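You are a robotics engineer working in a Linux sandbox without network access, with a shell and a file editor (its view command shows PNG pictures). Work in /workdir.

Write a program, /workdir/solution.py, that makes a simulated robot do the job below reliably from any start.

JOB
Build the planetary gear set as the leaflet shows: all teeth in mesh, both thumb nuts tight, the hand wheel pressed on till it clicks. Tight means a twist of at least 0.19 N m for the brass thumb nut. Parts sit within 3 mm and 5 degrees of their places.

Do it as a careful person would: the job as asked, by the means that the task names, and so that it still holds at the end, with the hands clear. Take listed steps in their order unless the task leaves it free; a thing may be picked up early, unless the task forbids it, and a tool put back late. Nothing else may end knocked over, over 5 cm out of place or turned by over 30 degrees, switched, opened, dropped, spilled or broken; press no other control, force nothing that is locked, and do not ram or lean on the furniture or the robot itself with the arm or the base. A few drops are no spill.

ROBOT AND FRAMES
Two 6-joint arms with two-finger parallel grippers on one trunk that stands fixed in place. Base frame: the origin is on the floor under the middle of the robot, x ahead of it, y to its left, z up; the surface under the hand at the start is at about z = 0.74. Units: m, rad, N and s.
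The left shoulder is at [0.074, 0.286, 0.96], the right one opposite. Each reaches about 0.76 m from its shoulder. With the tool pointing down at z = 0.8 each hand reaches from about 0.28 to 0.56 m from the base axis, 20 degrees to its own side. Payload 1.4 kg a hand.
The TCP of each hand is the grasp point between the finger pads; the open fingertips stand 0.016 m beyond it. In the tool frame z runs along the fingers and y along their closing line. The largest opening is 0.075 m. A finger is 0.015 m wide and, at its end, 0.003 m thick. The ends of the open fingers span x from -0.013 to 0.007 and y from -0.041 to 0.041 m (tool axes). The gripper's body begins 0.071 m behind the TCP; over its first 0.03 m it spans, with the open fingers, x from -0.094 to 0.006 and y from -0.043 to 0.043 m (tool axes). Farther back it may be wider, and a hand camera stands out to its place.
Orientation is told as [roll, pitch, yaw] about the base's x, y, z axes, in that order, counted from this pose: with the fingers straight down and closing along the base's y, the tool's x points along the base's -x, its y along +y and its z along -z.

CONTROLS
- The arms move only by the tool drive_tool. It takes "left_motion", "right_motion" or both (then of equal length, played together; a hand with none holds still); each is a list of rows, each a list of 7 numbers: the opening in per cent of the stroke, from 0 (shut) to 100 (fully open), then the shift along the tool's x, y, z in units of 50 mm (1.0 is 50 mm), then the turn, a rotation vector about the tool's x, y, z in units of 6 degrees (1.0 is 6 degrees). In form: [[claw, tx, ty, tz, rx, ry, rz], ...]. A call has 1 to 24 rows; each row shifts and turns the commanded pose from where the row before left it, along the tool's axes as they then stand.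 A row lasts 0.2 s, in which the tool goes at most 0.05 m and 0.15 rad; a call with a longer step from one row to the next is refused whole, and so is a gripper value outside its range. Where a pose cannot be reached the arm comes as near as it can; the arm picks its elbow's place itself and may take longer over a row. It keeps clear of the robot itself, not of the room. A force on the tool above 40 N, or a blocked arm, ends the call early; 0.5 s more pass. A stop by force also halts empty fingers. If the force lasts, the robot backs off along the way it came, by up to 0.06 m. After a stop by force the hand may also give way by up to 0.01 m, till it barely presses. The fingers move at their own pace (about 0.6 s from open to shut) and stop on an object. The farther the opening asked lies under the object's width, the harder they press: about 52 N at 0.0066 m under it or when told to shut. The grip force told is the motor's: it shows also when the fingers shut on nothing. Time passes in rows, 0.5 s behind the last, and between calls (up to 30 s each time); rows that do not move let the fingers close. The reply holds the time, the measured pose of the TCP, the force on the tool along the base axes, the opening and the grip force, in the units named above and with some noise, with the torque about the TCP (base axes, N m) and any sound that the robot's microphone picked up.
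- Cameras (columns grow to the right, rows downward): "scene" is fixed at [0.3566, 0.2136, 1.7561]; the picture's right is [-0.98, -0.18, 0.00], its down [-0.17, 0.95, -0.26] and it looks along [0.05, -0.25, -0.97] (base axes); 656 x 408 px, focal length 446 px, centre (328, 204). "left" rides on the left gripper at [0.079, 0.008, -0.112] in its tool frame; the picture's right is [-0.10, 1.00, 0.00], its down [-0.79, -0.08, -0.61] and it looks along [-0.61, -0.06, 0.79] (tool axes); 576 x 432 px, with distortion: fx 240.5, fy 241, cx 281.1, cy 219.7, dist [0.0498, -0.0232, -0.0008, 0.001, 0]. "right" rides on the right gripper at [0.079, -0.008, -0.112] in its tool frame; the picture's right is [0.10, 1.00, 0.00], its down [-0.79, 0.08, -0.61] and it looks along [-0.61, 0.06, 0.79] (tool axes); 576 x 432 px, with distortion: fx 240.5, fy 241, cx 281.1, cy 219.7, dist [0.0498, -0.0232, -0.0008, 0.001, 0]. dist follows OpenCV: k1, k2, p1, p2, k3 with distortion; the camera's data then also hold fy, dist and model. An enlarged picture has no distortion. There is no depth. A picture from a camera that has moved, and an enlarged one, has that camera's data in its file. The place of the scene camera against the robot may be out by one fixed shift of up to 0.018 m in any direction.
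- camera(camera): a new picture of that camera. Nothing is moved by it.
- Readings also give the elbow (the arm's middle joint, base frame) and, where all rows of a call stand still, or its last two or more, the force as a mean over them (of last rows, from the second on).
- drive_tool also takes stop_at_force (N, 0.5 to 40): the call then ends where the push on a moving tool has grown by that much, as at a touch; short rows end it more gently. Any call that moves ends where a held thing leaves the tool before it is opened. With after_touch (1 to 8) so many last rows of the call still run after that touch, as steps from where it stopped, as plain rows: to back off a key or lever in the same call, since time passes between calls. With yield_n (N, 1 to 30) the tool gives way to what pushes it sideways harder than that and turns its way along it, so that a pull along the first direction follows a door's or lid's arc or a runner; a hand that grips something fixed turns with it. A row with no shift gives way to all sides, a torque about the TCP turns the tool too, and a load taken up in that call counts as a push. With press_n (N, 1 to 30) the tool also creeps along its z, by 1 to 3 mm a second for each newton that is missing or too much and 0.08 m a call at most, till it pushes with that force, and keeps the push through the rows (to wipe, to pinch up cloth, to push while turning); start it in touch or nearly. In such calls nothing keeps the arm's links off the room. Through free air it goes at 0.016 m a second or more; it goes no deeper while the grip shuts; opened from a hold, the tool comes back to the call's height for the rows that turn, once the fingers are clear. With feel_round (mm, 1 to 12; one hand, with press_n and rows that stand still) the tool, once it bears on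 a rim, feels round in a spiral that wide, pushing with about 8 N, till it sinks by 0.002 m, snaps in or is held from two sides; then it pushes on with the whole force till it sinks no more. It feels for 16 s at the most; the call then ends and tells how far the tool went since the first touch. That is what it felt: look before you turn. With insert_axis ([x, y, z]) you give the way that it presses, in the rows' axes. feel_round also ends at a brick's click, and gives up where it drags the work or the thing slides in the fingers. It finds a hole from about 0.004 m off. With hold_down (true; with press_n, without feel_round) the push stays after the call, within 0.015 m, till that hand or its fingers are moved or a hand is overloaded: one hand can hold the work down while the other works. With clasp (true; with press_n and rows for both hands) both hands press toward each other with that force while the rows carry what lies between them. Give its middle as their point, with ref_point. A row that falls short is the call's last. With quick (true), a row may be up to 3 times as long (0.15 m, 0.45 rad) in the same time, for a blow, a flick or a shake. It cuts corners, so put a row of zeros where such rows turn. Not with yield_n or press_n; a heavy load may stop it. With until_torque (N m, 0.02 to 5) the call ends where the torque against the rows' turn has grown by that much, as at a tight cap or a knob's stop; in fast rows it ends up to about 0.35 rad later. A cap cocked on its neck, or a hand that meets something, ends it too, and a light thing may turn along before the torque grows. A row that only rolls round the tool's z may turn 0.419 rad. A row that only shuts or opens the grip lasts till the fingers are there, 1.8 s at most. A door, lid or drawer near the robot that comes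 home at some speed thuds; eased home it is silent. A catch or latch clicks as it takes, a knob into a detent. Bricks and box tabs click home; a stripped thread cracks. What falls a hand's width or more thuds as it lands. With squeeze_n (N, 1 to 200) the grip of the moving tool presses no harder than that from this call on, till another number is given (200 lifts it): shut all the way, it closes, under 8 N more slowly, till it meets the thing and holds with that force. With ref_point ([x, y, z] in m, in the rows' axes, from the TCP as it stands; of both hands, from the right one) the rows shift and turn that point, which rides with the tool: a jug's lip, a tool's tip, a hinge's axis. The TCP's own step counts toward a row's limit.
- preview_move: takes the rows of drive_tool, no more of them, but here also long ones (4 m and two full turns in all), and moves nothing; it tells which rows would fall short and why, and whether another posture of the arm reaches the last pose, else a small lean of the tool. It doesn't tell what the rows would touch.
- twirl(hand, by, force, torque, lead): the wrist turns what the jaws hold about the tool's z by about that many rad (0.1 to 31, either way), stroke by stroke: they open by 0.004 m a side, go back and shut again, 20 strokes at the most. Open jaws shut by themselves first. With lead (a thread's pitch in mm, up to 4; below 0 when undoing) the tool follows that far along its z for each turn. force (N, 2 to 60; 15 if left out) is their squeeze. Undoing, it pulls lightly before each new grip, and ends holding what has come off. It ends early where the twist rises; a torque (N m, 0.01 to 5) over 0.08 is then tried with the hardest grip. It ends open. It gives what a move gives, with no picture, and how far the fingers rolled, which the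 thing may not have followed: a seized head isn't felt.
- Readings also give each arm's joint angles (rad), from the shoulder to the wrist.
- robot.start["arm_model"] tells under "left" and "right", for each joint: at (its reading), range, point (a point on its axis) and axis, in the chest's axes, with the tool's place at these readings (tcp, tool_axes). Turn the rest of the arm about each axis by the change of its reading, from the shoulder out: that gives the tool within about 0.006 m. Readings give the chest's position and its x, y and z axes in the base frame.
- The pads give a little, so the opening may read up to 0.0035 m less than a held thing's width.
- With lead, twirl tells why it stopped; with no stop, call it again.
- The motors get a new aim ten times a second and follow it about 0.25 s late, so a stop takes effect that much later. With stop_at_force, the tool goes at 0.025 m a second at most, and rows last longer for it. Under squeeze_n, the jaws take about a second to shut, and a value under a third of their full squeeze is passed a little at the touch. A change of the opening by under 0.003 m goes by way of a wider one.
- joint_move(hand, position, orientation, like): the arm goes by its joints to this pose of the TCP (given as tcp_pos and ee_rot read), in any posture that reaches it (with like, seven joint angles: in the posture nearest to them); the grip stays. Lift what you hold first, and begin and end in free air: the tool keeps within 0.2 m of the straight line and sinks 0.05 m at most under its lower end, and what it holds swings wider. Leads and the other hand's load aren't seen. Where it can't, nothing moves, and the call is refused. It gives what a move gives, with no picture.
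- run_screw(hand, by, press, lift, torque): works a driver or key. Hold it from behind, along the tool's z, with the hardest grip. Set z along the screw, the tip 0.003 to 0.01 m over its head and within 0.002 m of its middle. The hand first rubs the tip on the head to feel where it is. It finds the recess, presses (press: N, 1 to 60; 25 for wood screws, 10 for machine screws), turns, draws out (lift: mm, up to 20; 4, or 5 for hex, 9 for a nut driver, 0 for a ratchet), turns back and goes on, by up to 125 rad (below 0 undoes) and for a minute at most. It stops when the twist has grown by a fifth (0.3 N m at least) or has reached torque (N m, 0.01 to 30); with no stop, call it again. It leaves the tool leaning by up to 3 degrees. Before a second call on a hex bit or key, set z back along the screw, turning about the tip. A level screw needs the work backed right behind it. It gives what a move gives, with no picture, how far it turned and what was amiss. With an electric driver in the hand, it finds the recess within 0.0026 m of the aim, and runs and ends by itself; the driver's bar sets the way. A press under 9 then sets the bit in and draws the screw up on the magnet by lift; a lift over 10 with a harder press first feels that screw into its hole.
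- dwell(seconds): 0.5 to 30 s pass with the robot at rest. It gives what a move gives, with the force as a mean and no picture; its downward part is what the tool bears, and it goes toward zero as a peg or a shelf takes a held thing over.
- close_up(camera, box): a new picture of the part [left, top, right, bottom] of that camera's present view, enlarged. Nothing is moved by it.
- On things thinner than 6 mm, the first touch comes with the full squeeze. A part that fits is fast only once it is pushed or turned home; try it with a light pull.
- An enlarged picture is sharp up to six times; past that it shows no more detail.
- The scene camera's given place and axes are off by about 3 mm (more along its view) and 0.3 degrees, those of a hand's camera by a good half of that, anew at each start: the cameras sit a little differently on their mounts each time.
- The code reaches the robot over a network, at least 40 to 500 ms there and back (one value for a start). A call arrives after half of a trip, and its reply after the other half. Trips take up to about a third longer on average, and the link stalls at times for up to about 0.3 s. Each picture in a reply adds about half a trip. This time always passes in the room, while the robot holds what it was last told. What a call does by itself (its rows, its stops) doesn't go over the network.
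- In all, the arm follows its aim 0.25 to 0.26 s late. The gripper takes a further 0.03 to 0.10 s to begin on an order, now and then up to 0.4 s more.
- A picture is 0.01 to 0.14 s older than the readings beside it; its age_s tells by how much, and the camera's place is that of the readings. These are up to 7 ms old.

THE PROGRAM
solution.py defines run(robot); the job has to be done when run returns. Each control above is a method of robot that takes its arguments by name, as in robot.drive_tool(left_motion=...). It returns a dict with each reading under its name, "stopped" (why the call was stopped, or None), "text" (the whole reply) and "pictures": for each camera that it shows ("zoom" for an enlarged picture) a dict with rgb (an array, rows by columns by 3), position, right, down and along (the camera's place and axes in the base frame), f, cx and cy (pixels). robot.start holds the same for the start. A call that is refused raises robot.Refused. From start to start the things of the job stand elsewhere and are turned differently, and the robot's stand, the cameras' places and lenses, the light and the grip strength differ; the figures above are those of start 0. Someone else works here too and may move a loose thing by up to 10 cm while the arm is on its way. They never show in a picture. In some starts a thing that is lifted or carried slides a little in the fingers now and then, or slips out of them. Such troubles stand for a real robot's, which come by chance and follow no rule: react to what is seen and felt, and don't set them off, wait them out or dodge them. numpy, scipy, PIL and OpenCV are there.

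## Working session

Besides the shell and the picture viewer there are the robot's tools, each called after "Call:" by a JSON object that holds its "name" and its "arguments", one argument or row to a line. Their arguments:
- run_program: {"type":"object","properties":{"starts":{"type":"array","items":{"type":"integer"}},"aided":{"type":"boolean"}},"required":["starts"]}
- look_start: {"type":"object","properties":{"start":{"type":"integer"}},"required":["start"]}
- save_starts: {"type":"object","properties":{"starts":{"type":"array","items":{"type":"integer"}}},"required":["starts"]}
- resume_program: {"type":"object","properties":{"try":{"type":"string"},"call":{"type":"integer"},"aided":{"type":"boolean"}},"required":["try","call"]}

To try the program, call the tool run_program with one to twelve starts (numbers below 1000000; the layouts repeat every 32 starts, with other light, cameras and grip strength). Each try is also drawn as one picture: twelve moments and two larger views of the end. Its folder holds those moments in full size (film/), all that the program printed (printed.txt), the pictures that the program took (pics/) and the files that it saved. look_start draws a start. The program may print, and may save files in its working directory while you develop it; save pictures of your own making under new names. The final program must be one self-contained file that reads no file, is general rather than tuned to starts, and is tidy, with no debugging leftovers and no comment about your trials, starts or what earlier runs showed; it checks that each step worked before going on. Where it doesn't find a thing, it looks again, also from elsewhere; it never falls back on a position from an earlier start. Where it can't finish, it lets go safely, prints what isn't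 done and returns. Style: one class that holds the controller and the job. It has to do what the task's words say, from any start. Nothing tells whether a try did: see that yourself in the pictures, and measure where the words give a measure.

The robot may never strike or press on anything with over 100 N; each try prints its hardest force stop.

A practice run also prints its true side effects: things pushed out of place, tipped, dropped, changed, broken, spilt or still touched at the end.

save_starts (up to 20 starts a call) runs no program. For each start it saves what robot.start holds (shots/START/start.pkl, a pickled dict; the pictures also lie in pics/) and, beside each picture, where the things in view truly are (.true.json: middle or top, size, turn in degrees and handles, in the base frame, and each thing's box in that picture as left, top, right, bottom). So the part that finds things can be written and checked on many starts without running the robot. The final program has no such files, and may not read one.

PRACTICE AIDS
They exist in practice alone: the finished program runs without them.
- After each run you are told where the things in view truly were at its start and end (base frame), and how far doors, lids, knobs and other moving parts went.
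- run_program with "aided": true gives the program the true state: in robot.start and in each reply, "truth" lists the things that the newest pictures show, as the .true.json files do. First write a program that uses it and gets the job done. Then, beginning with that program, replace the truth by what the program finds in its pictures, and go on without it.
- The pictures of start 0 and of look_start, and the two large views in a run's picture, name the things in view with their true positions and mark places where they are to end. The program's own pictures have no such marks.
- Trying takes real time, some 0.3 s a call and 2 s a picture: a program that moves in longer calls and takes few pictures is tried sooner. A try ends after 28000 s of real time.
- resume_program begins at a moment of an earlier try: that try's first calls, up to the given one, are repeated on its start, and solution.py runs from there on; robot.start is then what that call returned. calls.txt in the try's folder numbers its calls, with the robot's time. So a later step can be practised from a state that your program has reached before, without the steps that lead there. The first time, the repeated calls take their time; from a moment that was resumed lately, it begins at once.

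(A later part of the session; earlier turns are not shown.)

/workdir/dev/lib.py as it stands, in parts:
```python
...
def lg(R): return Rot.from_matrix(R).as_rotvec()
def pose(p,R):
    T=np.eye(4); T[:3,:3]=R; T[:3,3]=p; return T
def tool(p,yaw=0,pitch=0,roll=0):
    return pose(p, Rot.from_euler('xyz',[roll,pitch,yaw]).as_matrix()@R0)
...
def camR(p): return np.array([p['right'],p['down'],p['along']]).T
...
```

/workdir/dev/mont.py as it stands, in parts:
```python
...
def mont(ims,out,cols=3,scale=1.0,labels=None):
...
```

View /workdir/pics/m.png

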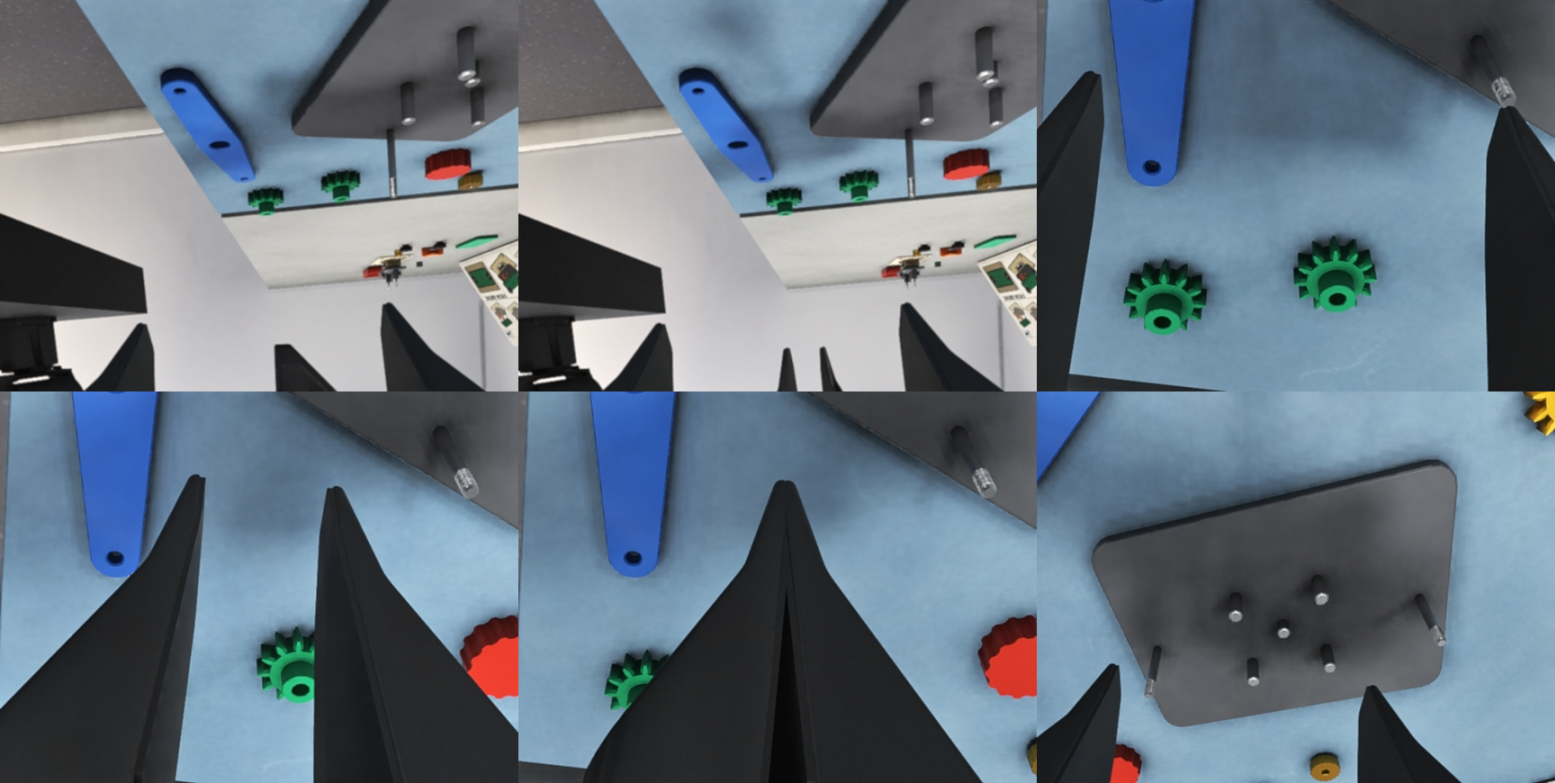

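```bash
cd /workdir; cat > dev/vis.py <<'EOF'
import numpy as np, cv2
from lib import *
MM=1e-3
def inv(T):
    R=T[:3,:3].T; return pose(-R@T[:3,3],R)
def xf(T,P): return P@T[:3,:3].T+T[:3,3]
def twist(x): return pose(x[:3],cv2.Rodrigues(np.array(x[3:],float))[0])
def spin(a,p=(0,0,0)): return twist([*p,0,0,a])
def campose(p):
    U,_,Vt=np.linalg.svd(camR(p)); return pose(p['position'],U@Vt)
def pix(p,Xc): return Xc[...,:2]/Xc[...,2:]*p['f']+[p['cx']-0.5,p['cy']-0.5]
def circle(r,n=48,c=(0,0)):
    a=np.arange(n)*2*np.pi/n; return np.c_[np.cos(a),np.sin(a)]*r+c
def rrect(a,b,r,step=4):
    out=[]
    for k,(sx,sy) in enumerate([(1,1),(-1,1),(-1,-1),(1,-1)]):
        t=k*np.pi/2+np.linspace(0,np.pi/2,7)
        out.append(np.c_[sx*(a-r)+r*np.cos(t),sy*(b-r)+r*np.sin(t)])
    n=[40,30,40,30]; res=[]
    for k in range(4):
        res.append(out[k]); res.append(np.linspace(out[k][-1],out[(k+1)%4][0],n[k])[1:-1])
    return np.vstack(res)
def profiles(img,uv,nrm,R,step=1.0):
    s=np.arange(-R,R+1e-6,step); tan=nrm[:,::-1]*[-1,1]
    acc=0
    for t in(-1.2,0,1.2):
        P=(uv+t*tan)[:,None]+s[None,:,None]*nrm[:,None]
        acc=acc+cv2.remap(img,P[...,0].astype(np.float32),P[...,1].astype(np.float32),cv2.INTER_LINEAR,borderMode=cv2.BORDER_REPLICATE)
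    return s,acc/3
EOF
cat > /tmp/ba.py <<'EOF'
import sys; sys.path.insert(0,'/workdir/dev')
from vis import *; from mont import mont
from scipy.optimize import least_squares
L=[e for e in pickle.load(open('runs/005_start0/log.pkl','rb')) if e['tag']=='plate']
TP=spin(np.radians(70),[0.478,-0.077,0.74])
def tops(g):
    th,hp,hc,rp,xp,ht=g[:6]
    return np.array([[0,0,th+hc]]+[[rp*np.cos(a),rp*np.sin(a),th+hp] for a in np.radians([45,135,225,315])]+[[xp,0,ht],[-xp,0,ht]])*MM
g0=np.array([6,22,12,36,86,61,104,76,12.])
def outline(g,C):
    P=rrect(g[6],g[7],g[8])*MM; t=np.roll(P,-1,0)-np.roll(P,1,0); t/=np.linalg.norm(t,axis=1)[:,None]
    n=t[:,::-1]*[1,-1]
    return P,t,n
res=[];ims=[]
for e in L:
    p=e['pic']; T=inv(campose(p))@TP
    im=p['rgb'].astype(np.float32); lo=np.log(cv2.GaussianBlur(im,(0,0),0.8)+6)
    blue=lo[...,2]-lo[...,0]; 
    V=im.mean(2)
    mask=((blue<0.17)&(blue>-0.1)&(V>38)).astype(np.float32)-1.0*(blue>0.2)
    M=np.zeros(mask.shape,np.float32); P=rrect(104,76,12)*MM
    cv2.fillPoly(M,[np.int32(pix(p,xf(T,np.c_[P,np.full(len(P),.006)])))],1)
    pad=70
    sc=cv2.matchTemplate(cv2.copyMakeBorder(mask,pad,pad,pad,pad,0),M,cv2.TM_CCORR)
    j=np.array(cv2.minMaxLoc(sc)[3])-pad
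    T=twist([0,0,0,-j[1]/p['f']*0.8,j[0]/p['f']*0.8,0])@T
    for R in (25,14,8,4,3,3):
        P,t,n=outline(g0,None); C=inv(T)[:3,3]
        far=((C[:2]-P)*n).sum(1)<0
        X=np.c_[P,np.where(far,g0[0]*MM,0)]
        uv=pix(p,xf(T,X)); d=pix(p,xf(T,X+1e-4*np.c_[t,0*t[:,0]]))-uv; d/=np.linalg.norm(d,axis=1)[:,None]
        nr=d[:,::-1]*[-1,1]
        s,pr=profiles(blue,uv,nr,R,0.5); s,pv=profiles(V,uv,nr,R+3,0.5)
        gr=np.gradient(pr,axis=1); k=gr.argmax(1); ok=(gr.max(1)>0.008)&(uv[:,0]>5)&(uv[:,0]<im.shape[1]-5)&(uv[:,1]>5)&(uv[:,1]<im.shape[0]-5)&(pv[:,0]>35)
        off=np.arange(-R,R+1e-6,0.5)[k]
        if R<=3:
            s,pv=profiles(V,uv,nr,R,0.25); gr=np.gradient(pv,axis=1); k=gr.argmax(1); off=s[k]
        tg=uv+nr*off[:,None]
        f=lambda x:((pix(p,xf(T@twist(x),X[ok]))-tg[ok])*nr[ok]).sum(1)
        r=least_squares(lambda x:np.r_[f(x),x*10],np.zeros(6),loss='cauchy',f_scale=max(R/6,0.5),x_scale=0.01)
        T=T@twist(r.x)
    res.append(dict(T=T,ok=ok,far=far,tg=tg,nr=nr))
    o=cv2.cvtColor(p['rgb'],cv2.COLOR_RGB2BGR).copy()
    for q in np.r_[uv[ok],pix(p,xf(T,tops(g0)))]: cv2.circle(o,tuple(np.int32(q*16)),16,(0,0,255),-1,8,4)
    ims.append(o)
    E=TP@inv(T); A=campose(p)
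    print(e['cam'],ok.sum(),np.round(np.median(np.abs(r.fun)),2),np.round((E[:3,3]-A[:3,3])*1e3,1),np.round(np.degrees(lg(E[:3,:3]@A[:3,:3].T)),2))
pickle.dump(res,open('/tmp/res.pkl','wb'))
mont(ims[::9],'pics/m.png',3,0.9)
EOF
python3 /tmp/ba.py
```

```text
Traceback (most recent call last):
  File "/tmp/ba.py", line 24, in <module>
    sc=cv2.matchTemplate(cv2.copyMakeBorder(mask,pad,pad,pad,pad,0),M,cv2.TM_CCORR)
cv2.error: OpenCV(4.12.0) /io/opencv/modules/imgproc/src/templmatch.cpp:1168: error: (-215:Assertion failed) (depth == CV_8U || depth == CV_32F) && type == _templ.type() && _img.dims() <= 2 in function 'matchTemplate'
```

View /workdir/pics/m.png

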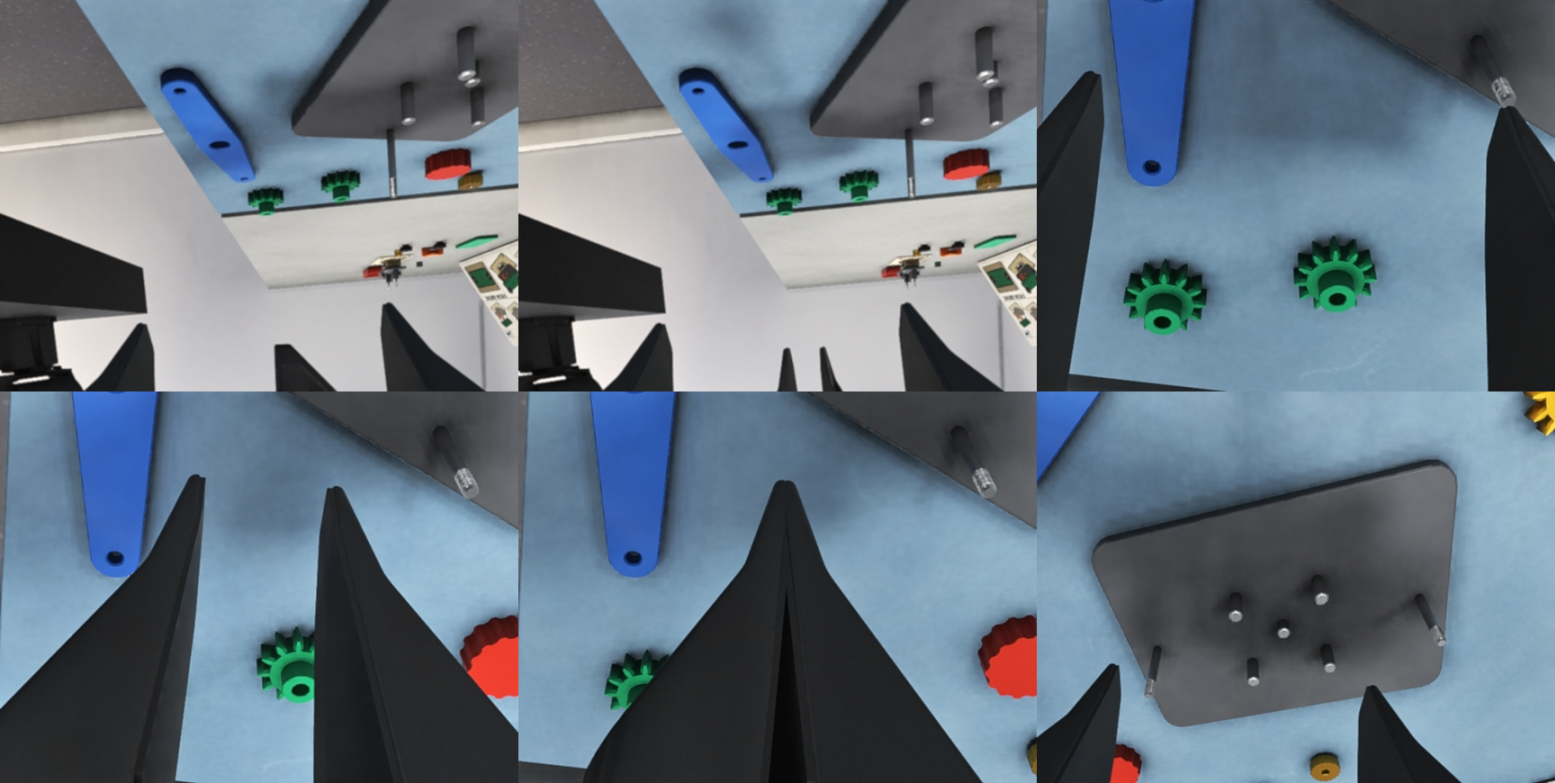

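```bash
cd /workdir; sed -i 's/-1.0\*(blue>0.2)/-(blue>0.2).astype(np.float32)/' /tmp/ba.py; python3 /tmp/ba.py | awk 'NR%3==0'
```

```text
right 154 0.21 [-9.6 -1.  -4.4] [ 1.87 -2.32 -2.33]
right 153 0.18 [-11.7  -2.7 -10.4] [ 1.78 -2.63 -2.7 ]
right 111 0.11 [-4.   7.9 -2.6] [ 2.81 -2.06 -2.61]
right 149 0.17 [-14.4   7.4 -12.8] [ 2.87 -1.95 -2.56]
right 159 0.23 [-10.6  -5.1  -6.8] [ 2.62 -1.88 -2.5 ]
right 152 0.2 [-6.8  3.8 -8.9] [ 1.84 -2.69 -2.84]
right 155 0.06 [-5.4  0.5 -4.6] [ 0.82 -2.19 -2.34]
right 160 0.09 [-5.8  6.7 -7.8] [ 1.98 -2.88 -2.47]
left 101 0.23 [-21.3  -0.7 -12.4] [ 0.17 -0.87  0.75]
left 144 0.15 [ 1.3  3.4 -7.7] [-0.19  1.64 -0.6 ]
left 154 0.33 [-3.3  3.7 -8. ] [-0.43  0.67 -0.39]
left 128 0.18 [  9.4   3.7 -10.2] [-0.52  1.91 -1.01]
left 99 0.14 [ 0.2  5.9 -6.6] [-0.49  1.55 -0.81]
left 152 0.16 [ 1.   3.6 -3.1] [-0.54  1.65 -1.15]
left 112 0.21 [ 1.4  5.9 -7.7] [ 0.03  1.23 -0.84]
left 111 0.2 [  1.3   2.7 -10.8] [ 0.09  1.18 -1.  ]
left 154 0.21 [ 1.7  5.7 -6.7] [-0.06  1.43 -0.78]
```

View /workdir/pics/m.png

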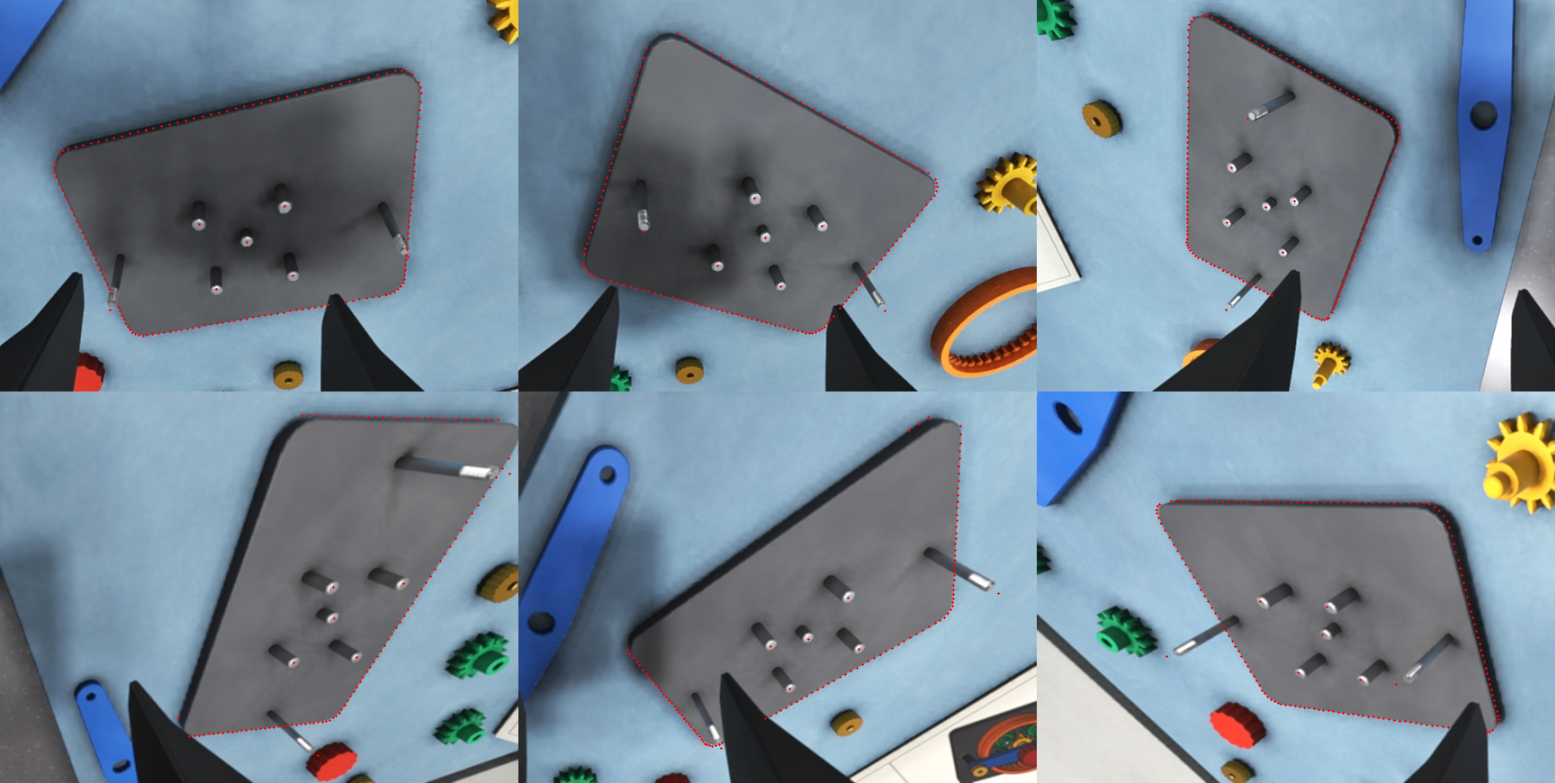

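```bash
cd /workdir; cat > /tmp/c.py <<'EOF'
import sys; sys.path.insert(0,'/workdir/dev')
from vis import *; from mont import mont
L=[e for e in pickle.load(open('runs/005_start0/log.pkl','rb')) if e['tag']=='plate']
res=pickle.load(open('/tmp/res.pkl','rb'))
ims=[]
for i in (0,9,27,45):
    e=L[i];p=e['pic'];T=res[i]['T']
    for X in ([86,0,45],[-86,0,45],[25,25,16],[-104,-76,3]):
        u=pix(p,xf(T,np.array(X)*MM))
        im=cv2.getRectSubPix(cv2.cvtColor(p['rgb'],cv2.COLOR_RGB2BGR),(70,70),tuple(u))
        ims.append(cv2.resize(im,None,fx=4,fy=4,interpolation=cv2.INTER_CUBIC))
mont(ims,'pics/m.png',4,1)
EOF
python3 /tmp/c.py
```

```text
(no output)
```

View /workdir/pics/m.png

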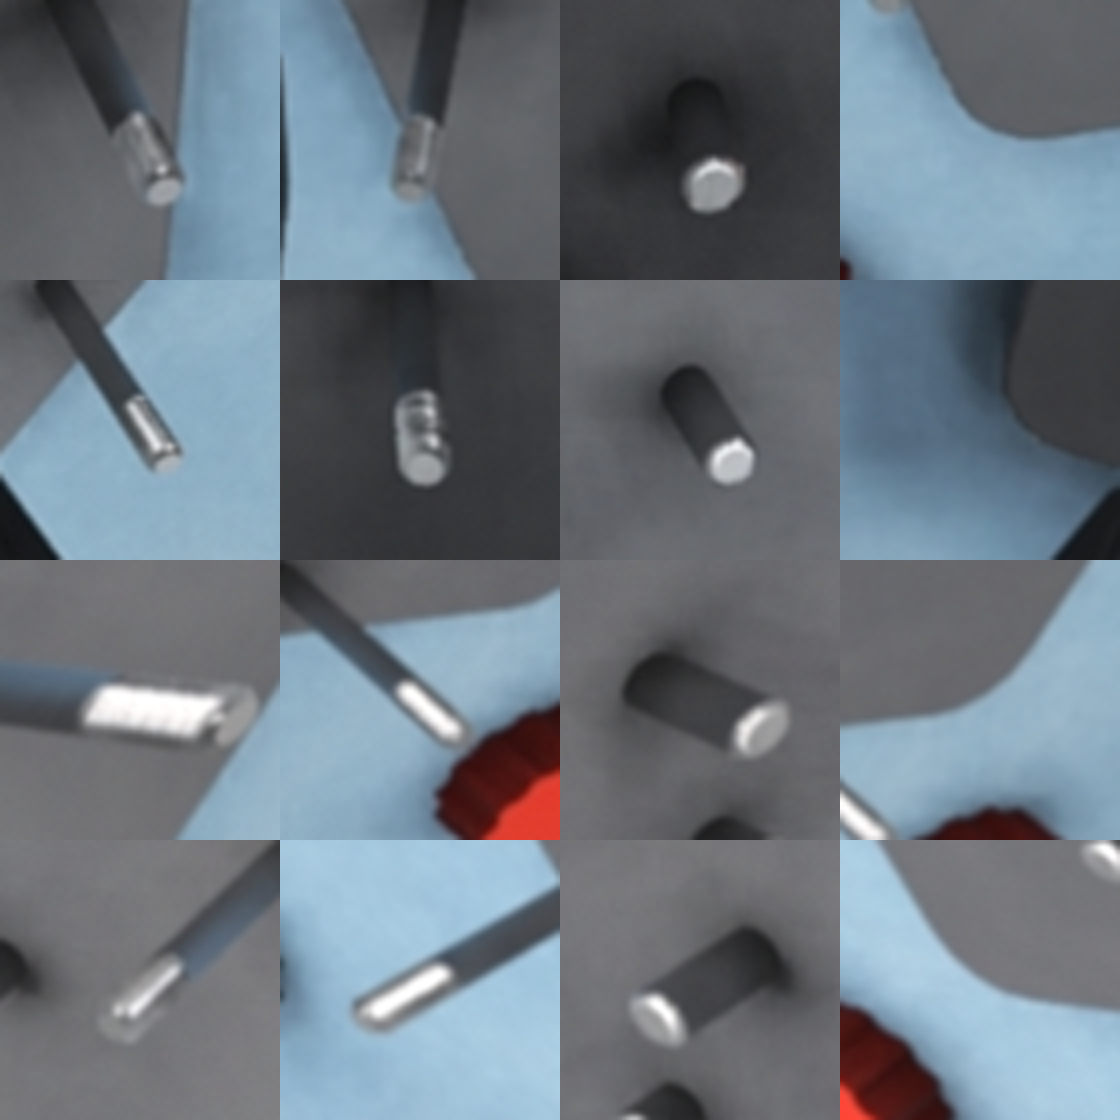

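```bash
cd /workdir; cat >> dev/vis.py <<'EOF'

class Prism:
    """Upright solid, star-shaped about its axis. Lengths in mm. edges: t top rim, b bottom rim, s sides, h hole rim"""
    def __init__(s,outline,z0,z1,at=(0,0),hole=None,edges='tbs',weight=1.0):
        s.radius=outline*MM if np.isscalar(outline) else None
        ring=lambda o: circle(o,int(np.clip(o*5,24,160))) if np.isscalar(o) else o
        s.out=ring(outline)*MM; s.hole=None if hole is None else ring(hole)*MM
        s.z0,s.z1,s.at,s.edges,s.weight=z0*MM,z1*MM,np.array(at)*MM,edges,weight
        s.reach=np.linalg.norm(s.out,axis=1).max()
        A=np.linspace(-np.pi,np.pi,1441)
        tab=lambda o: np.interp(A,np.arctan2(o[:,1],o[:,0]),np.linalg.norm(o,axis=1),period=2*np.pi)
        s.ro=tab(s.out); s.ri=None if hole is None else tab(s.hole)
    def samples(s,eye):
        P=[];Tn=[]
        def rim(o,z,sg=1):
            t=np.roll(o,-1,0)-np.roll(o,1,0); t/=np.linalg.norm(t,axis=1)[:,None]
            P.append(np.c_[o+s.at,np.full(len(o),z)]); Tn.append(sg*np.c_[t,np.zeros(len(o))])
        if 't' in s.edges: rim(s.out,s.z1)
        if 'b' in s.edges: rim(s.out,s.z0)
        if 'h' in s.edges: rim(s.hole,s.z1,-1)
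        if 'l' in s.edges: rim(s.hole,s.z0,-1)
        if 's' in s.edges and s.radius:
            d=eye[:2]-s.at; a=np.arctan2(d[1],d[0]); b=np.arccos(min(1,s.radius/np.linalg.norm(d)))
            z=np.linspace(s.z0,s.z1,int(round((s.z1-s.z0)/1.5e-3))+3)[1:-1]
            for sg in(1,-1):
                P.append(np.c_[np.tile(s.at+s.radius*np.array([np.cos(a+sg*b),np.sin(a+sg*b)]),(len(z),1)),z]); Tn.append(np.tile([0,0,sg],(len(z),1)))
        return (np.vstack(P),np.vstack(Tn)) if P else (np.zeros((0,3)),np.zeros((0,3)))
    def hides(s,P,eye,grow=-0.12e-3):
        D=eye-P; dz=np.where(np.abs(D[:,2])<1e-6,1e-6,D[:,2])
        ta,tb=(s.z0-grow-P[:,2])/dz,(s.z1+grow-P[:,2])/dz
        t0,t1=np.clip(np.minimum(ta,tb),0,1),np.clip(np.maximum(ta,tb),0,1)
        Q=P[:,:2]-s.at; a=(D[:,:2]**2).sum(1)+1e-12; b=(Q*D[:,:2]).sum(1); disc=b*b-a*((Q*Q).sum(1)-(s.reach+grow)**2)
        w=np.sqrt(np.maximum(disc,0)); t0=np.maximum(t0,(-b-w)/a); t1=np.minimum(t1,(-b+w)/a)
        hit=(t1>t0)&(disc>0)
        if s.radius and s.hole is None: return hit
        i=np.flatnonzero(hit)
        X=Q[i,None]+(t0[i,None]+(t1-t0)[i,None]*np.linspace(0.001,0.999,14))[...,None]*D[i,None,:2]
        r=np.hypot(X[...,0],X[...,1]); k=np.rint((np.arctan2(X[...,1],X[...,0])+np.pi)*720/np.pi).astype(int)
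        ins=r<s.ro[k]+grow
        if s.ri is not None: ins&=r>s.ri[k]-grow
        hit[i]=ins.any(1); return hit
def prep(p):
    if 'img' not in p: p['img']=cv2.GaussianBlur(np.sqrt(p['rgb'].astype(np.float32)+8)*14,(0,0),0.7)
    return p['img']
def find_edges(p,uv,nr,R):
    s,pr=profiles(prep(p),uv,nr,R+1,0.5)
    g=np.linalg.norm(pr[:,2:]-pr[:,:-2],axis=2); s=s[1:-1]
    peak=np.zeros_like(g,bool); peak[:,1:-1]=(g[:,1:-1]>=g[:,:-2])&(g[:,1:-1]>g[:,2:])
    sc=np.where(peak,g*np.exp(-0.5*(s/(0.7*R))**2),0); k=np.clip(sc.argmax(1),1,len(s)-2); i=np.arange(len(k))
    a,b,c=g[i,k-1],g[i,k],g[i,k+1]
    off=s[k]+0.5*np.clip(0.5*(a-c)/np.minimum(a-2*b+c,-1e-6),-1,1)
    return off,np.where(sc.max(1)>0,b,0)
def model_edges(model,eye):
    S=[m.samples(eye) for m in model]
    return np.vstack([a for a,b in S]),np.vstack([b for a,b in S]),np.concatenate([np.full(len(a),i) for i,(a,b) in enumerate(S)])
def visible(model,P,eye):
    h=np.zeros(len(P),bool)
    for m in model: h|=m.hides(P,eye)
    return ~h
def measure(p,T,model,R,extra=None):
    eye=inv(T)[:3,3]; P,t,idx=model_edges(model,eye)
    ok=visible(model,P,eye); Xc=xf(T,P); uv=pix(p,Xc); d=pix(p,xf(T,P+1e-4*t))-uv
    nr=(d/np.linalg.norm(d,axis=1)[:,None])[:,::-1]*[-1,1]
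    H,W=p['rgb'].shape[:2]
    ok&=(Xc[:,2]>0.02)&(uv[:,0]>3)&(uv[:,0]<W-4)&(uv[:,1]>3)&(uv[:,1]<H-4)
    if extra is not None: ok&=extra(uv)
    off,g=find_edges(p,uv,nr,R)
    w=np.clip((g-1.5)/8,0,1)*ok*np.array([m.weight for m in model])[idx]
    return dict(P=P,uv=uv,nr=nr,off=off,w=w,tg=uv+nr*off[:,None],eye=eye,idx=idx,ok=ok)
def draw(p,m,scale=1,T=None):
    o=cv2.resize(cv2.cvtColor(p['rgb'],cv2.COLOR_RGB2BGR),None,fx=scale,fy=scale,interpolation=cv2.INTER_CUBIC)
    for q,w,f in zip(m['uv'][m['ok']],m['w'][m['ok']],m['off'][m['ok']]):
        cv2.circle(o,tuple(np.int32(((q+0.5)*scale-0.5)*16)),14,(255,255,255) if (w>0.1 and abs(f)<1) else (255,0,255),-1,16,4)
    return o
def bundle(views,make,g,free,Rs=(3,2,2),extra=None,prior=None):
    """views: list of (pic, T). shape g dict"""
    Ts=[T for _,T in views]; g=dict(g)
    for R in Rs:
        model=make(g); ms=[measure(p,T,model,R,extra and (lambda uv,p=p:extra(p,uv))) for (p,_),T in zip(views,Ts)]
        alts=[make({**g,k:g[k]+0.001}) for k in free]
        Js=[]
        for (p,_),T,m in zip(views,Ts,ms):
            f=lambda T,P:((pix(p,xf(T,P))-m['uv'])*m['nr']).sum(1)
            A=np.array([f(T@twist(e*1e-5),m['P'])/1e-5 for e in np.eye(6)]).T
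            B=np.array([(f(T,Pa)/0.001 if len(Pa:=model_edges(a,m['eye'])[0])==len(m['P']) else 0*m['off']) for a in alts]).T.reshape(len(A),-1)
            Js.append((A,B))
        n=len(views); x=np.zeros(6*n+len(free))
        for it in range(6):
            Hh=np.zeros((len(x),len(x))); b=np.zeros(len(x)); rs=[]
            for i,((A,B),m) in enumerate(zip(Js,ms)):
                I=np.r_[6*i:6*i+6,6*n:len(x)]; J=np.c_[A,B]; r=m['off']-J@x[I]
                w=m['w']/(1+(r/max(R/4,0.4))**2)**2; rs.append(np.abs(r[m['w']>0.3]))
                Hh[np.ix_(I,I)]+=J.T@(J*w[:,None]); b[I]+=J.T@(w*m['off'])
            Hh+=np.diag(np.r_[np.tile([1e2]*3+[10]*3 if prior is None else prior,n),np.ones(len(free))*0.5])
            x=np.linalg.solve(Hh,b)
        Ts=[T@twist(x[6*i:6*i+6]) for i,T in enumerate(Ts)]
        for k,v in zip(free,x[6*n:]): g[k]+=v
    sd=np.sqrt(np.diag(np.linalg.inv(Hh)))[6*n:]*0.4
    print('median res',np.round(np.median(np.concatenate(rs)),3),' '.join(f'{k}={g[k]:.2f}({s:.2f})' for k,s in zip(free,sd)))
    return Ts,g,ms
EOF
cat > /tmp/ba2.py <<'EOF'
import sys; sys.path.insert(0,'/workdir/dev')
from vis import *; from mont import mont
L=[e for e in pickle.load(open('runs/005_start0/log.pkl','rb')) if e['tag']=='plate']
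res=pickle.load(open('/tmp/res.pkl','rb'))
def make(g):
    m=[Prism(rrect(g['a'],g['b'],g['cr']),g['z0'],g['th'],edges='tb')]
    for a in np.radians([45,135,225,315]):
        m.append(Prism(g['pr'],g['th'],g['hp'],at=(g['rp']*np.cos(a),g['rp']*np.sin(a))))
    m.append(Prism(g['pr'],g['th'],g['hc']))
    for s in(1,-1):
        m.append(Prism(g['qr'],g['th'],g['hq'],at=(s*g['xp'],0),edges='bs'))
        m.append(Prism(g['tr'],g['hq'],g['ht'],at=(s*g['xp'],0),edges='t'))
    return m
g=dict(a=104,b=76,cr=10,z0=0,th=6,pr=3.9,hp=27,hc=17,rp=36,qr=3,xp=86,hq=51,ht=53,tr=2.2)
dark=lambda p,uv:cv2.erode(p['rgb'].max(2),np.ones((5,5)))[np.clip(uv[:,1].astype(int),0,p['rgb'].shape[0]-1),np.clip(uv[:,0].astype(int),0,p['rgb'].shape[1]-1)]>0
views=[(e['pic'],r['T']) for e,r in zip(L,res)]
Ts,g,ms=bundle(views,make,g,['b','cr','th','pr','hp','hc','rp','qr','xp','ht','tr'],Rs=(6,5,4,3,3,2,2,2))
pickle.dump((Ts,g),open('/tmp/res2.pkl','wb'))
mont([draw(views[i][0],ms[i],1.5) for i in(0,9,27,45)],'pics/m.png',2,1)
EOF
time python3 /tmp/ba2.py
```

```text
median res 0.241 b=76.03(0.01) cr=14.47(0.03) th=10.43(0.02) pr=3.86(0.00) hp=32.14(0.02) hc=21.03(0.02) rp=36.11(0.00) qr=2.76(0.00) xp=86.21(0.01) ht=57.46(0.02) tr=0.60(0.01)
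real	0m6.924s
user	0m7.013s
sys	0m0.204s
```

View /workdir/pics/m.png

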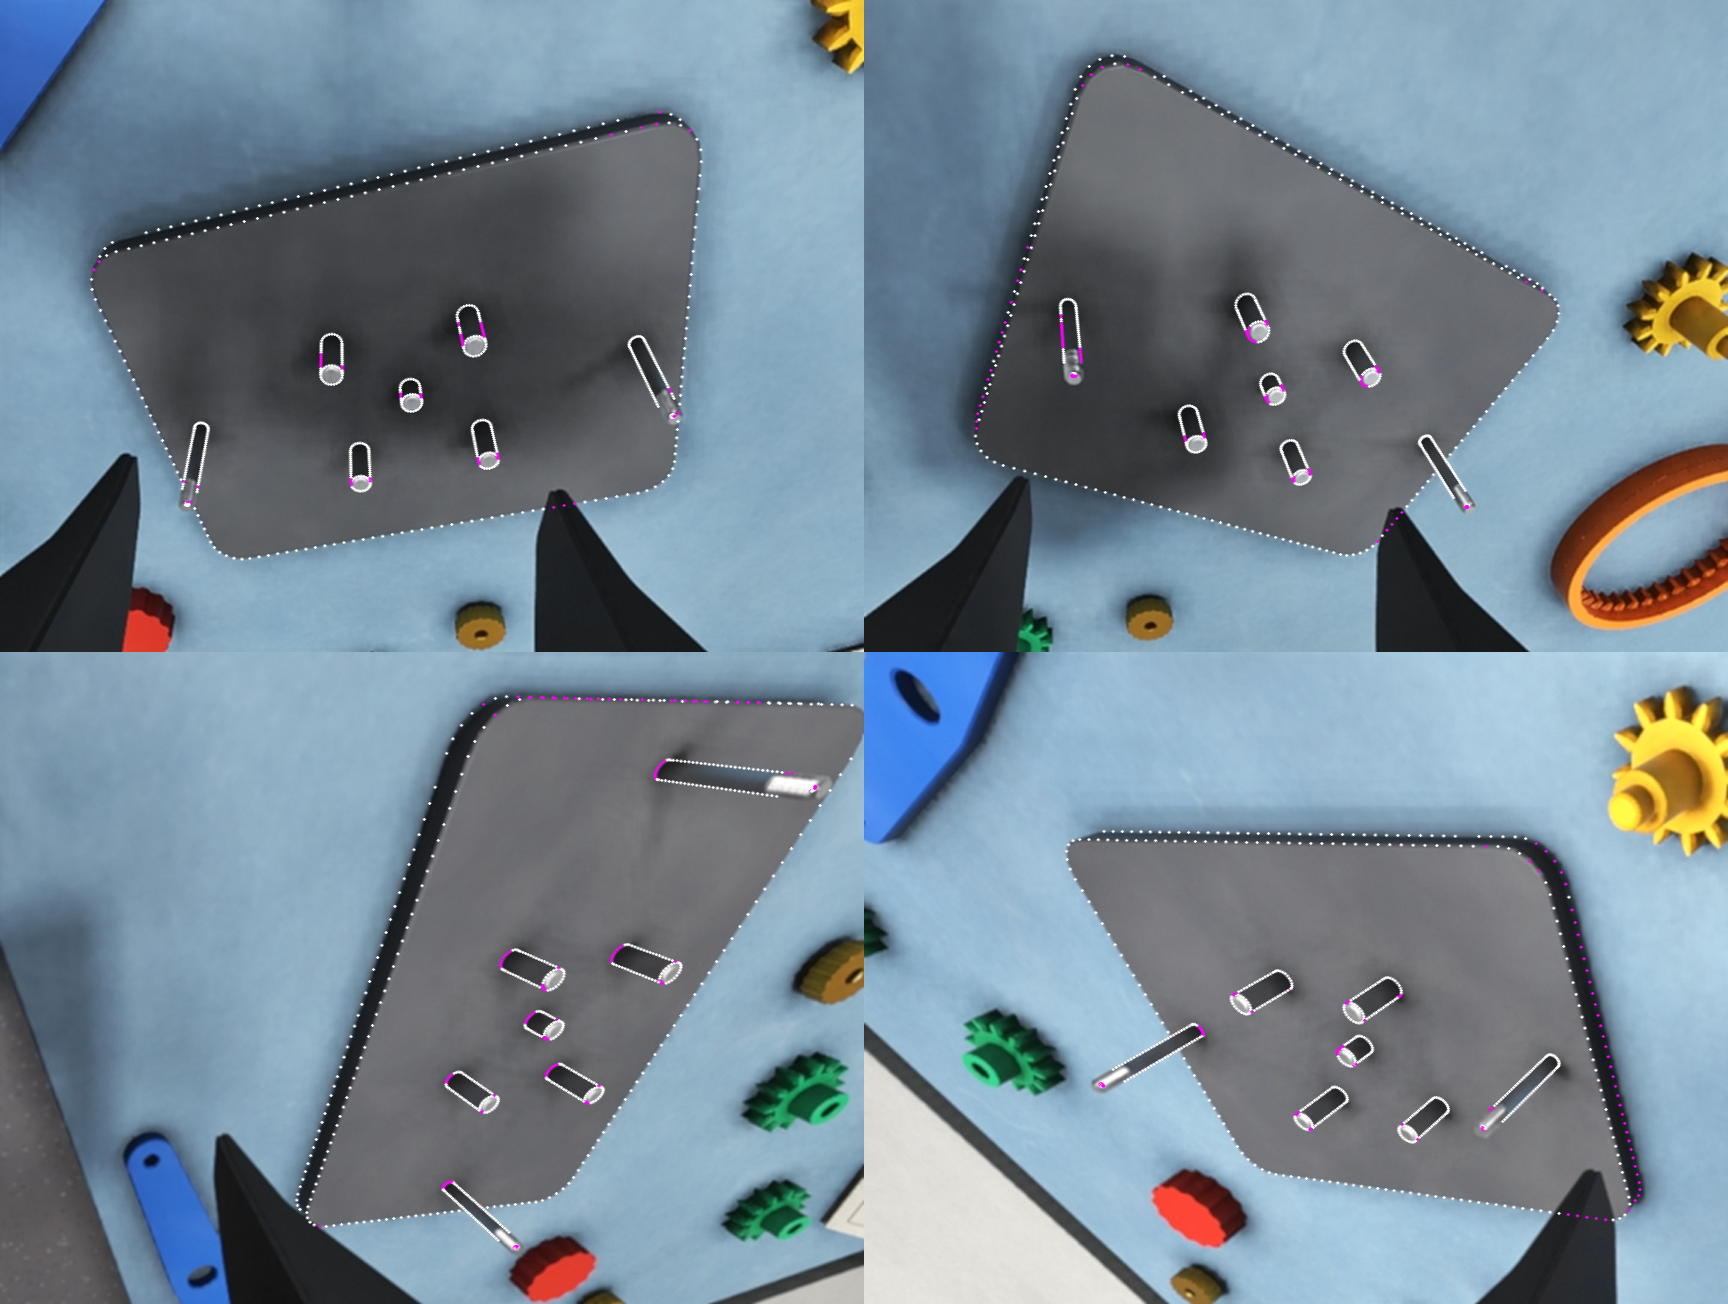

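```bash
cd /workdir; cat > /tmp/ba2.py <<'EOF'
import sys; sys.path.insert(0,'/workdir/dev')
from vis import *; from mont import mont
L=[e for e in pickle.load(open('runs/005_start0/log.pkl','rb')) if e['tag']=='plate']
Ts,g=pickle.load(open('/tmp/res2.pkl','rb'))
def make(g):
    m=[Prism(rrect(g['a'],g['b'],g['cr']),g['z1'],g['zt'],edges='t'),Prism(rrect(g['a2'],g['b2'],g['cr']),g['z0'],g['z1'],edges='b')]
    for a in np.radians([45,135,225,315]):
        m.append(Prism(g['pr'],g['th'],g['hp'],at=(g['rp']*np.cos(a),g['rp']*np.sin(a)),weight=0.5))
    m.append(Prism(g['pr'],g['th'],g['hc'],weight=0.5))
    for s in(1,-1):
        m.append(Prism(g['qr'],g['th'],g['hq'],at=(s*g['xp'],0),edges='bs',weight=0.5))
        m.append(Prism(g['tr'],g['hq'],g['ht'],at=(s*g['xp'],0),edges='t',weight=0.5))
    return m
g=dict(a=103.8,b=75.8,a2=104,b2=76,cr=14,z0=0.8,z1=5,zt=11.8,th=12,pr=3.9,hp=33.3,hc=22.3,rp=36,qr=2.9,xp=86,hq=59,ht=60.5,tr=2.3)
views=[(e['pic'],T@spin(0,[0,0,-0.0013])) for e,T in zip(L,Ts)]
Ts,g,ms=bundle(views,make,g,['a','b','a2','b2','z0','zt','cr','pr','hp','hc','qr','xp','ht','tr'],Rs=(4,3,3,2,2,2))
pickle.dump((Ts,g),open('/tmp/res3.pkl','wb'))
EOF
python3 /tmp/ba2.py
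cat > /tmp/kin.py <<'EOF'
import sys; sys.path.insert(0,'/workdir/dev')
from vis import *
from scipy.optimize import least_squares
np.set_printoptions(precision=2,suppress=True,linewidth=200)
L=[e for e in pickle.load(open('runs/005_start0/log.pkl','rb')) if e['tag']=='plate']
Ts,g=pickle.load(open('/tmp/res3.pkl','rb'))
TP=spin(np.radians(70),[0.478,-0.077,0.74])
for h in('right','left'):
    arm=Arm(L[0]['st']['arm_model'][h]); D=[]; qp=arm.at
    for e,T in zip(L,Ts):
        if e['cam']!=h: continue
        st=e['st']; a=st[h+'_ee_rot']; Tt=tool(st[h+'_tcp_pos'],a[2],a[1],a[0]); Tc=campose(e['pic'])
        q=np.array(st[h+'_joint angles'])[Arm.IDX]; F,ax,pt=arm.fk(q,True)
        com=np.array([(pt[1]+pt[2])/2,(pt[2]+pt[3])/2,(pt[3]+pt[5])/2,xf(F,np.array([-0.04,0,-0.11]))]); mass=np.array([1.5,1.0,0.8,0.7]); first=[0,0,1,2,3,3]
        tau=np.array([sum(m*np.cross(c-pt[j],[0,0,-9.81])@ax[j] for m,c in zip(mass[first[j]:],com[first[j]:])) for j in range(6)])
        D.append(dict(q=q,F=F,Tt=Tt,Tc=Tc,E=TP@inv(T),tau=tau,dq=q-qp)); qp=q
    print(h,'fk err mm',np.abs([d['F'][:3,3]-d['Tt'][:3,3] for d in D]).max(0)*1e3)
    M=inv(D[0]['Tt'])@D[0]['Tc']; print('mount',M[:3,3]*1e3, M[:3,:3].round(4).tolist())
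    def res(x,use):
        out=[]
        for d in D:
            dq=x[:6]+use[0]*x[6:12]*d['tau']+use[1]*x[12:18]*np.sign(d['dq'])+use[2]*x[30:36]*np.tanh(d['tau']/0.1)+use[3]*x[36:42]*(d['q']-arm.at)
            Tc=twist(x[24:30]*use[4])@arm.fk(d['q']+dq)@inv(d['F'])@d['Tc']@twist(x[18:24])
            A=inv(Tc)@d['E']; c=np.array([0,0,0.2])
            out.append(np.r_[(xf(A,c)-c)*1e3,np.degrees(lg(A[:3,:3]))*3])
        return np.array(out)
    for use in([0,0,0,0,0],[0,0,0,0,1],[1,0,0,0,1],[1,1,0,0,1],[1,0,1,0,1],[1,0,0,1,1],[1,1,1,1,1]):
        pr=np.r_[[0.03]*6,[0.02]*6,[0.01]*6,[0.002]*3,[0.004]*3,[0.001]*3,[0.0005,0.0005,0.008],[0.01]*6,[0.01]*6]
        r=least_squares(lambda x:np.r_[res(x,use).ravel(),x/pr*0.5],np.zeros(42),loss='soft_l1',x_scale=pr)
        x=r.x; R=res(x,use); dg=np.degrees
        print(use,'rms mm',np.sqrt((R[:,:3]**2).mean(0)),'deg',np.sqrt((R[:,3:]**2).mean(0))/3,'\n   off',dg(x[:6]),'sag',dg(x[6:12]),'bl',dg(x[12:18]),'play',dg(x[30:36]),'gain',dg(x[36:42]),'\n   cam',x[18:21]*1e3,dg(x[21:24]),'w',x[24:27]*1e3,dg(x[27:30]))
EOF
python3 /tmp/kin.py
```

```text
median res 0.163 a=103.77(0.02) b=75.79(0.01) a2=103.91(0.02) b2=75.36(0.02) z0=-0.04(0.03) zt=11.07(0.01) cr=14.31(0.03) pr=3.88(0.00) hp=32.93(0.02) hc=21.87(0.02) qr=2.77(0.00) xp=85.98(0.01) ht=60.80(0.02) tr=1.89(0.01)
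right fk err mm [0.45 0.64 0.48]
mount [  79.32   -8.31 -112.66] [[0.0978, -0.7866, -0.6097], [0.9952, 0.078, 0.0589], [0.0012, -0.6125, 0.7905]]
[0, 0, 0, 0, 0] rms mm [1.83 2.23 1.59] deg [0.22 0.24 0.14] 
   off [ 0.08 -1.31  3.3  -4.62 -0.8   2.78] sag [0. 0. 0. 0. 0. 0.] bl [-0. -0.  0. -0.  0.  0.] play [0. 0. 0. 0. 0. 0.] gain [0. 0. 0. 0. 0. 0.] 
   cam [-0.74  3.89 -8.9 ] [-0.22 -0.1  -0.01] w [0. 0. 0.] [0. 0. 0.]
[0, 0, 0, 0, 1] rms mm [0.56 0.46 0.56] deg [0.08 0.14 0.09] 
   off [ 0.74 -0.08  0.16 -2.76 -1.    2.08] sag [-0. -0.  0.  0. -0.  0.] bl [ 0.  0. -0. -0.  0. -0.] play [0. 0. 0. 0. 0. 0.] gain [0. 0. 0. 0. 0. 0.] 
   cam [ 0.02 -1.28 -0.29] [ 0.03 -0.04  0.01] w [-0.81  0.05  0.81] [-0.09 -0.22 -1.46]
[1, 0, 0, 0, 1] rms mm [0.51 0.42 0.49] deg [0.11 0.11 0.1 ] 
   off [ 0.92 -0.75 -0.13 -2.76 -0.97  2.13] sag [-0.    0.05  0.09  0.05 -0.63  0.26] bl [-0. -0.  0. -0. -0.  0.] play [0. 0. 0. 0. 0. 0.] gain [0. 0. 0. 0. 0. 0.] 
   cam [-0.11 -0.51 -0.87] [ 0.06 -0.06 -0.  ] w [-0.9   0.28 -0.42] [-0.09 -0.13 -1.58]
[1, 1, 0, 0, 1] rms mm [0.3  0.39 0.48] deg [0.1  0.08 0.09] 
   off [ 1.05 -0.49 -0.27 -2.81 -0.95  2.15] sag [ 0.    0.04  0.1  -0.02 -0.34  0.01] bl [-0.08 -0.02 -0.01 -0.01  0.02 -0.03] play [0. 0. 0. 0. 0. 0.] gain [0. 0. 0. 0. 0. 0.] 
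   cam [-0.13 -0.15 -1.27] [ 0.05 -0.05  0.01] w [-0.9   0.2  -0.45] [-0.08 -0.14 -1.67]
[1, 0, 1, 0, 1] rms mm [0.51 0.42 0.49] deg [0.1  0.11 0.1 ] 
   off [ 1.   -0.64 -0.17 -2.77 -0.97  2.14] sag [-0.    0.05  0.1   0.01  0.37  0.16] bl [ 0. -0. -0. -0. -0.  0.] play [ 0.   -0.07 -0.02  0.   -0.17  0.42] gain [0. 0. 0. 0. 0. 0.] 
   cam [-0.09 -0.48 -0.95] [ 0.06 -0.07 -0.01] w [-0.9   0.24 -0.42] [-0.09 -0.11 -1.65]
[1, 0, 0, 1, 1] rms mm [0.5  0.42 0.48] deg [0.1  0.09 0.1 ] 
   off [ 1.02 -0.38 -0.32 -2.82 -0.97  2.13] sag [ 0.    0.02  0.11 -0.02 -0.51  0.02] bl [-0.  0.  0. -0. -0. -0.] play [ 0.  0.  0.  0. -0. -0.] gain [-0.14  0.1  -0.06 -0.06  0.01 -0.06] 
   cam [-0.1  -0.26 -1.13] [ 0.06 -0.06 -0.  ] w [-0.91  0.24 -0.42] [-0.09 -0.13 -1.67]
[1, 1, 1, 1, 1] rms mm [0.3  0.39 0.48] deg [0.1  0.08 0.08] 
   off [ 1.04 -0.42 -0.26 -2.85 -0.95  2.15] sag [-0.    0.03  0.11 -0.04 -0.25 -0.  ] bl [-0.08 -0.02 -0.   -0.01  0.01 -0.01] play [ 0.   -0.05 -0.03 -0.01 -0.07 -0.01] gain [ 0.04  0.05 -0.06 -0.07 -0.11 -0.05] 
   cam [-0.12 -0.11 -1.28] [ 0.05 -0.06  0.01] w [-0.91  0.23 -0.45] [-0.08 -0.13 -1.66]
left fk err mm [0.56 0.73 0.62]
mount [  78.99    8.29 -111.96] [[-0.0975, -0.7867, -0.6096], [0.9952, -0.0766, -0.0604], [0.0008, -0.6126, 0.7904]]
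[0, 0, 0, 0, 0] rms mm [1.07 1.42 0.56] deg [0.11 0.14 0.1 ] 
   off [-0.81  0.2   0.59 -0.27 -1.54 -1.28] sag [0. 0. 0. 0. 0. 0.] bl [0. 0. 0. 0. 0. 0.] play [0. 0. 0. 0. 0. 0.] gain [0. 0. 0. 0. 0. 0.] 
   cam [-1.44  0.32 -1.96] [ 0.18 -0.2  -0.07] w [0. 0. 0.] [0. 0. 0.]
[0, 0, 0, 0, 1] rms mm [0.83 0.77 0.43] deg [0.11 0.14 0.09] 
   off [-0.87  0.29  0.31 -0.08 -1.64 -0.77] sag [-0.  0.  0. -0.  0. -0.] bl [ 0.  0.  0. -0. -0.  0.] play [0. 0. 0. 0. 0. 0.] gain [0. 0. 0. 0. 0. 0.] 
   cam [-1.11 -0.85 -0.6 ] [ 0.18 -0.13 -0.05] w [1.02 5.78 0.19] [ 0.08 -0.13 -0.59]
[1, 0, 0, 0, 1] rms mm [0.76 0.71 0.41] deg [0.12 0.11 0.09] 
   off [-0.98 -0.43  0.53  0.01 -1.65 -0.76] sag [-0.    0.04 -0.02  0.5   0.49  0.33] bl [-0. -0.  0.  0.  0.  0.] play [0. 0. 0. 0. 0. 0.] gain [0. 0. 0. 0. 0. 0.] 
   cam [-1.04 -1.14  0.08] [ 0.18 -0.13 -0.04] w [ 1.12  5.24 -0.81] [ 0.07 -0.13 -0.71]
[1, 1, 0, 0, 1] rms mm [0.46 0.66 0.41] deg [0.12 0.08 0.06] 
   off [-0.81 -0.02 -0.23  0.02 -1.62 -0.73] sag [0.   0.02 0.09 0.39 0.56 0.  ] bl [-0.11  0.06  0.03  0.01 -0.03 -0.  ] play [0. 0. 0. 0. 0. 0.] gain [0. 0. 0. 0. 0. 0.] 
   cam [-0.96 -0.45 -0.2 ] [ 0.17 -0.13 -0.05] w [ 1.01  5.4  -0.93] [ 0.05 -0.13 -0.58]
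[1, 0, 1, 0, 1] rms mm [0.76 0.69 0.43] deg [0.11 0.11 0.07] 
   off [-1.01 -0.4   0.49 -0.03 -1.64 -0.74] sag [-0.    0.04 -0.03  0.41 -0.    0.2 ] bl [ 0.  0. -0. -0.  0. -0.] play [-0.   -0.04  0.05  0.11  0.08  0.55] gain [0. 0. 0. 0. 0. 0.] 
   cam [-1.03 -1.18  0.12] [ 0.17 -0.13 -0.05] w [ 1.15  5.16 -0.86] [ 0.07 -0.14 -0.74]
[1, 0, 0, 1, 1] rms mm [0.71 0.69 0.42] deg [0.11 0.1  0.07] 
   off [-0.94 -0.02  0.14  0.   -1.66 -0.79] sag [ 0.    0.02  0.02  0.48 -0.23  0.  ] bl [ 0.  0. -0. -0.  0. -0.] play [-0. -0. -0. -0.  0. -0.] gain [-0.19  0.12  0.05  0.06 -0.37 -0.06] 
   cam [-1.03 -0.92 -0.06] [ 0.18 -0.13 -0.04] w [ 1.07  5.64 -0.56] [ 0.07 -0.15 -0.64]
[1, 1, 1, 1, 1] rms mm [0.45 0.63 0.46] deg [0.11 0.08 0.07] 
   off [-0.83  0.14 -0.05 -0.17 -1.63 -0.75] sag [ 0.   -0.01  0.08  0.37 -0.26 -0.02] bl [-0.11  0.06  0.03  0.   -0.03  0.01] play [ 0.    0.02 -0.01  0.16  0.01 -0.04] gain [ 0.01  0.12 -0.05  0.08 -0.31 -0.03] 
   cam [-0.97 -0.43 -0.19] [ 0.15 -0.13 -0.05] w [ 1.02  5.32 -0.64] [ 0.05 -0.13 -0.6 ]
```

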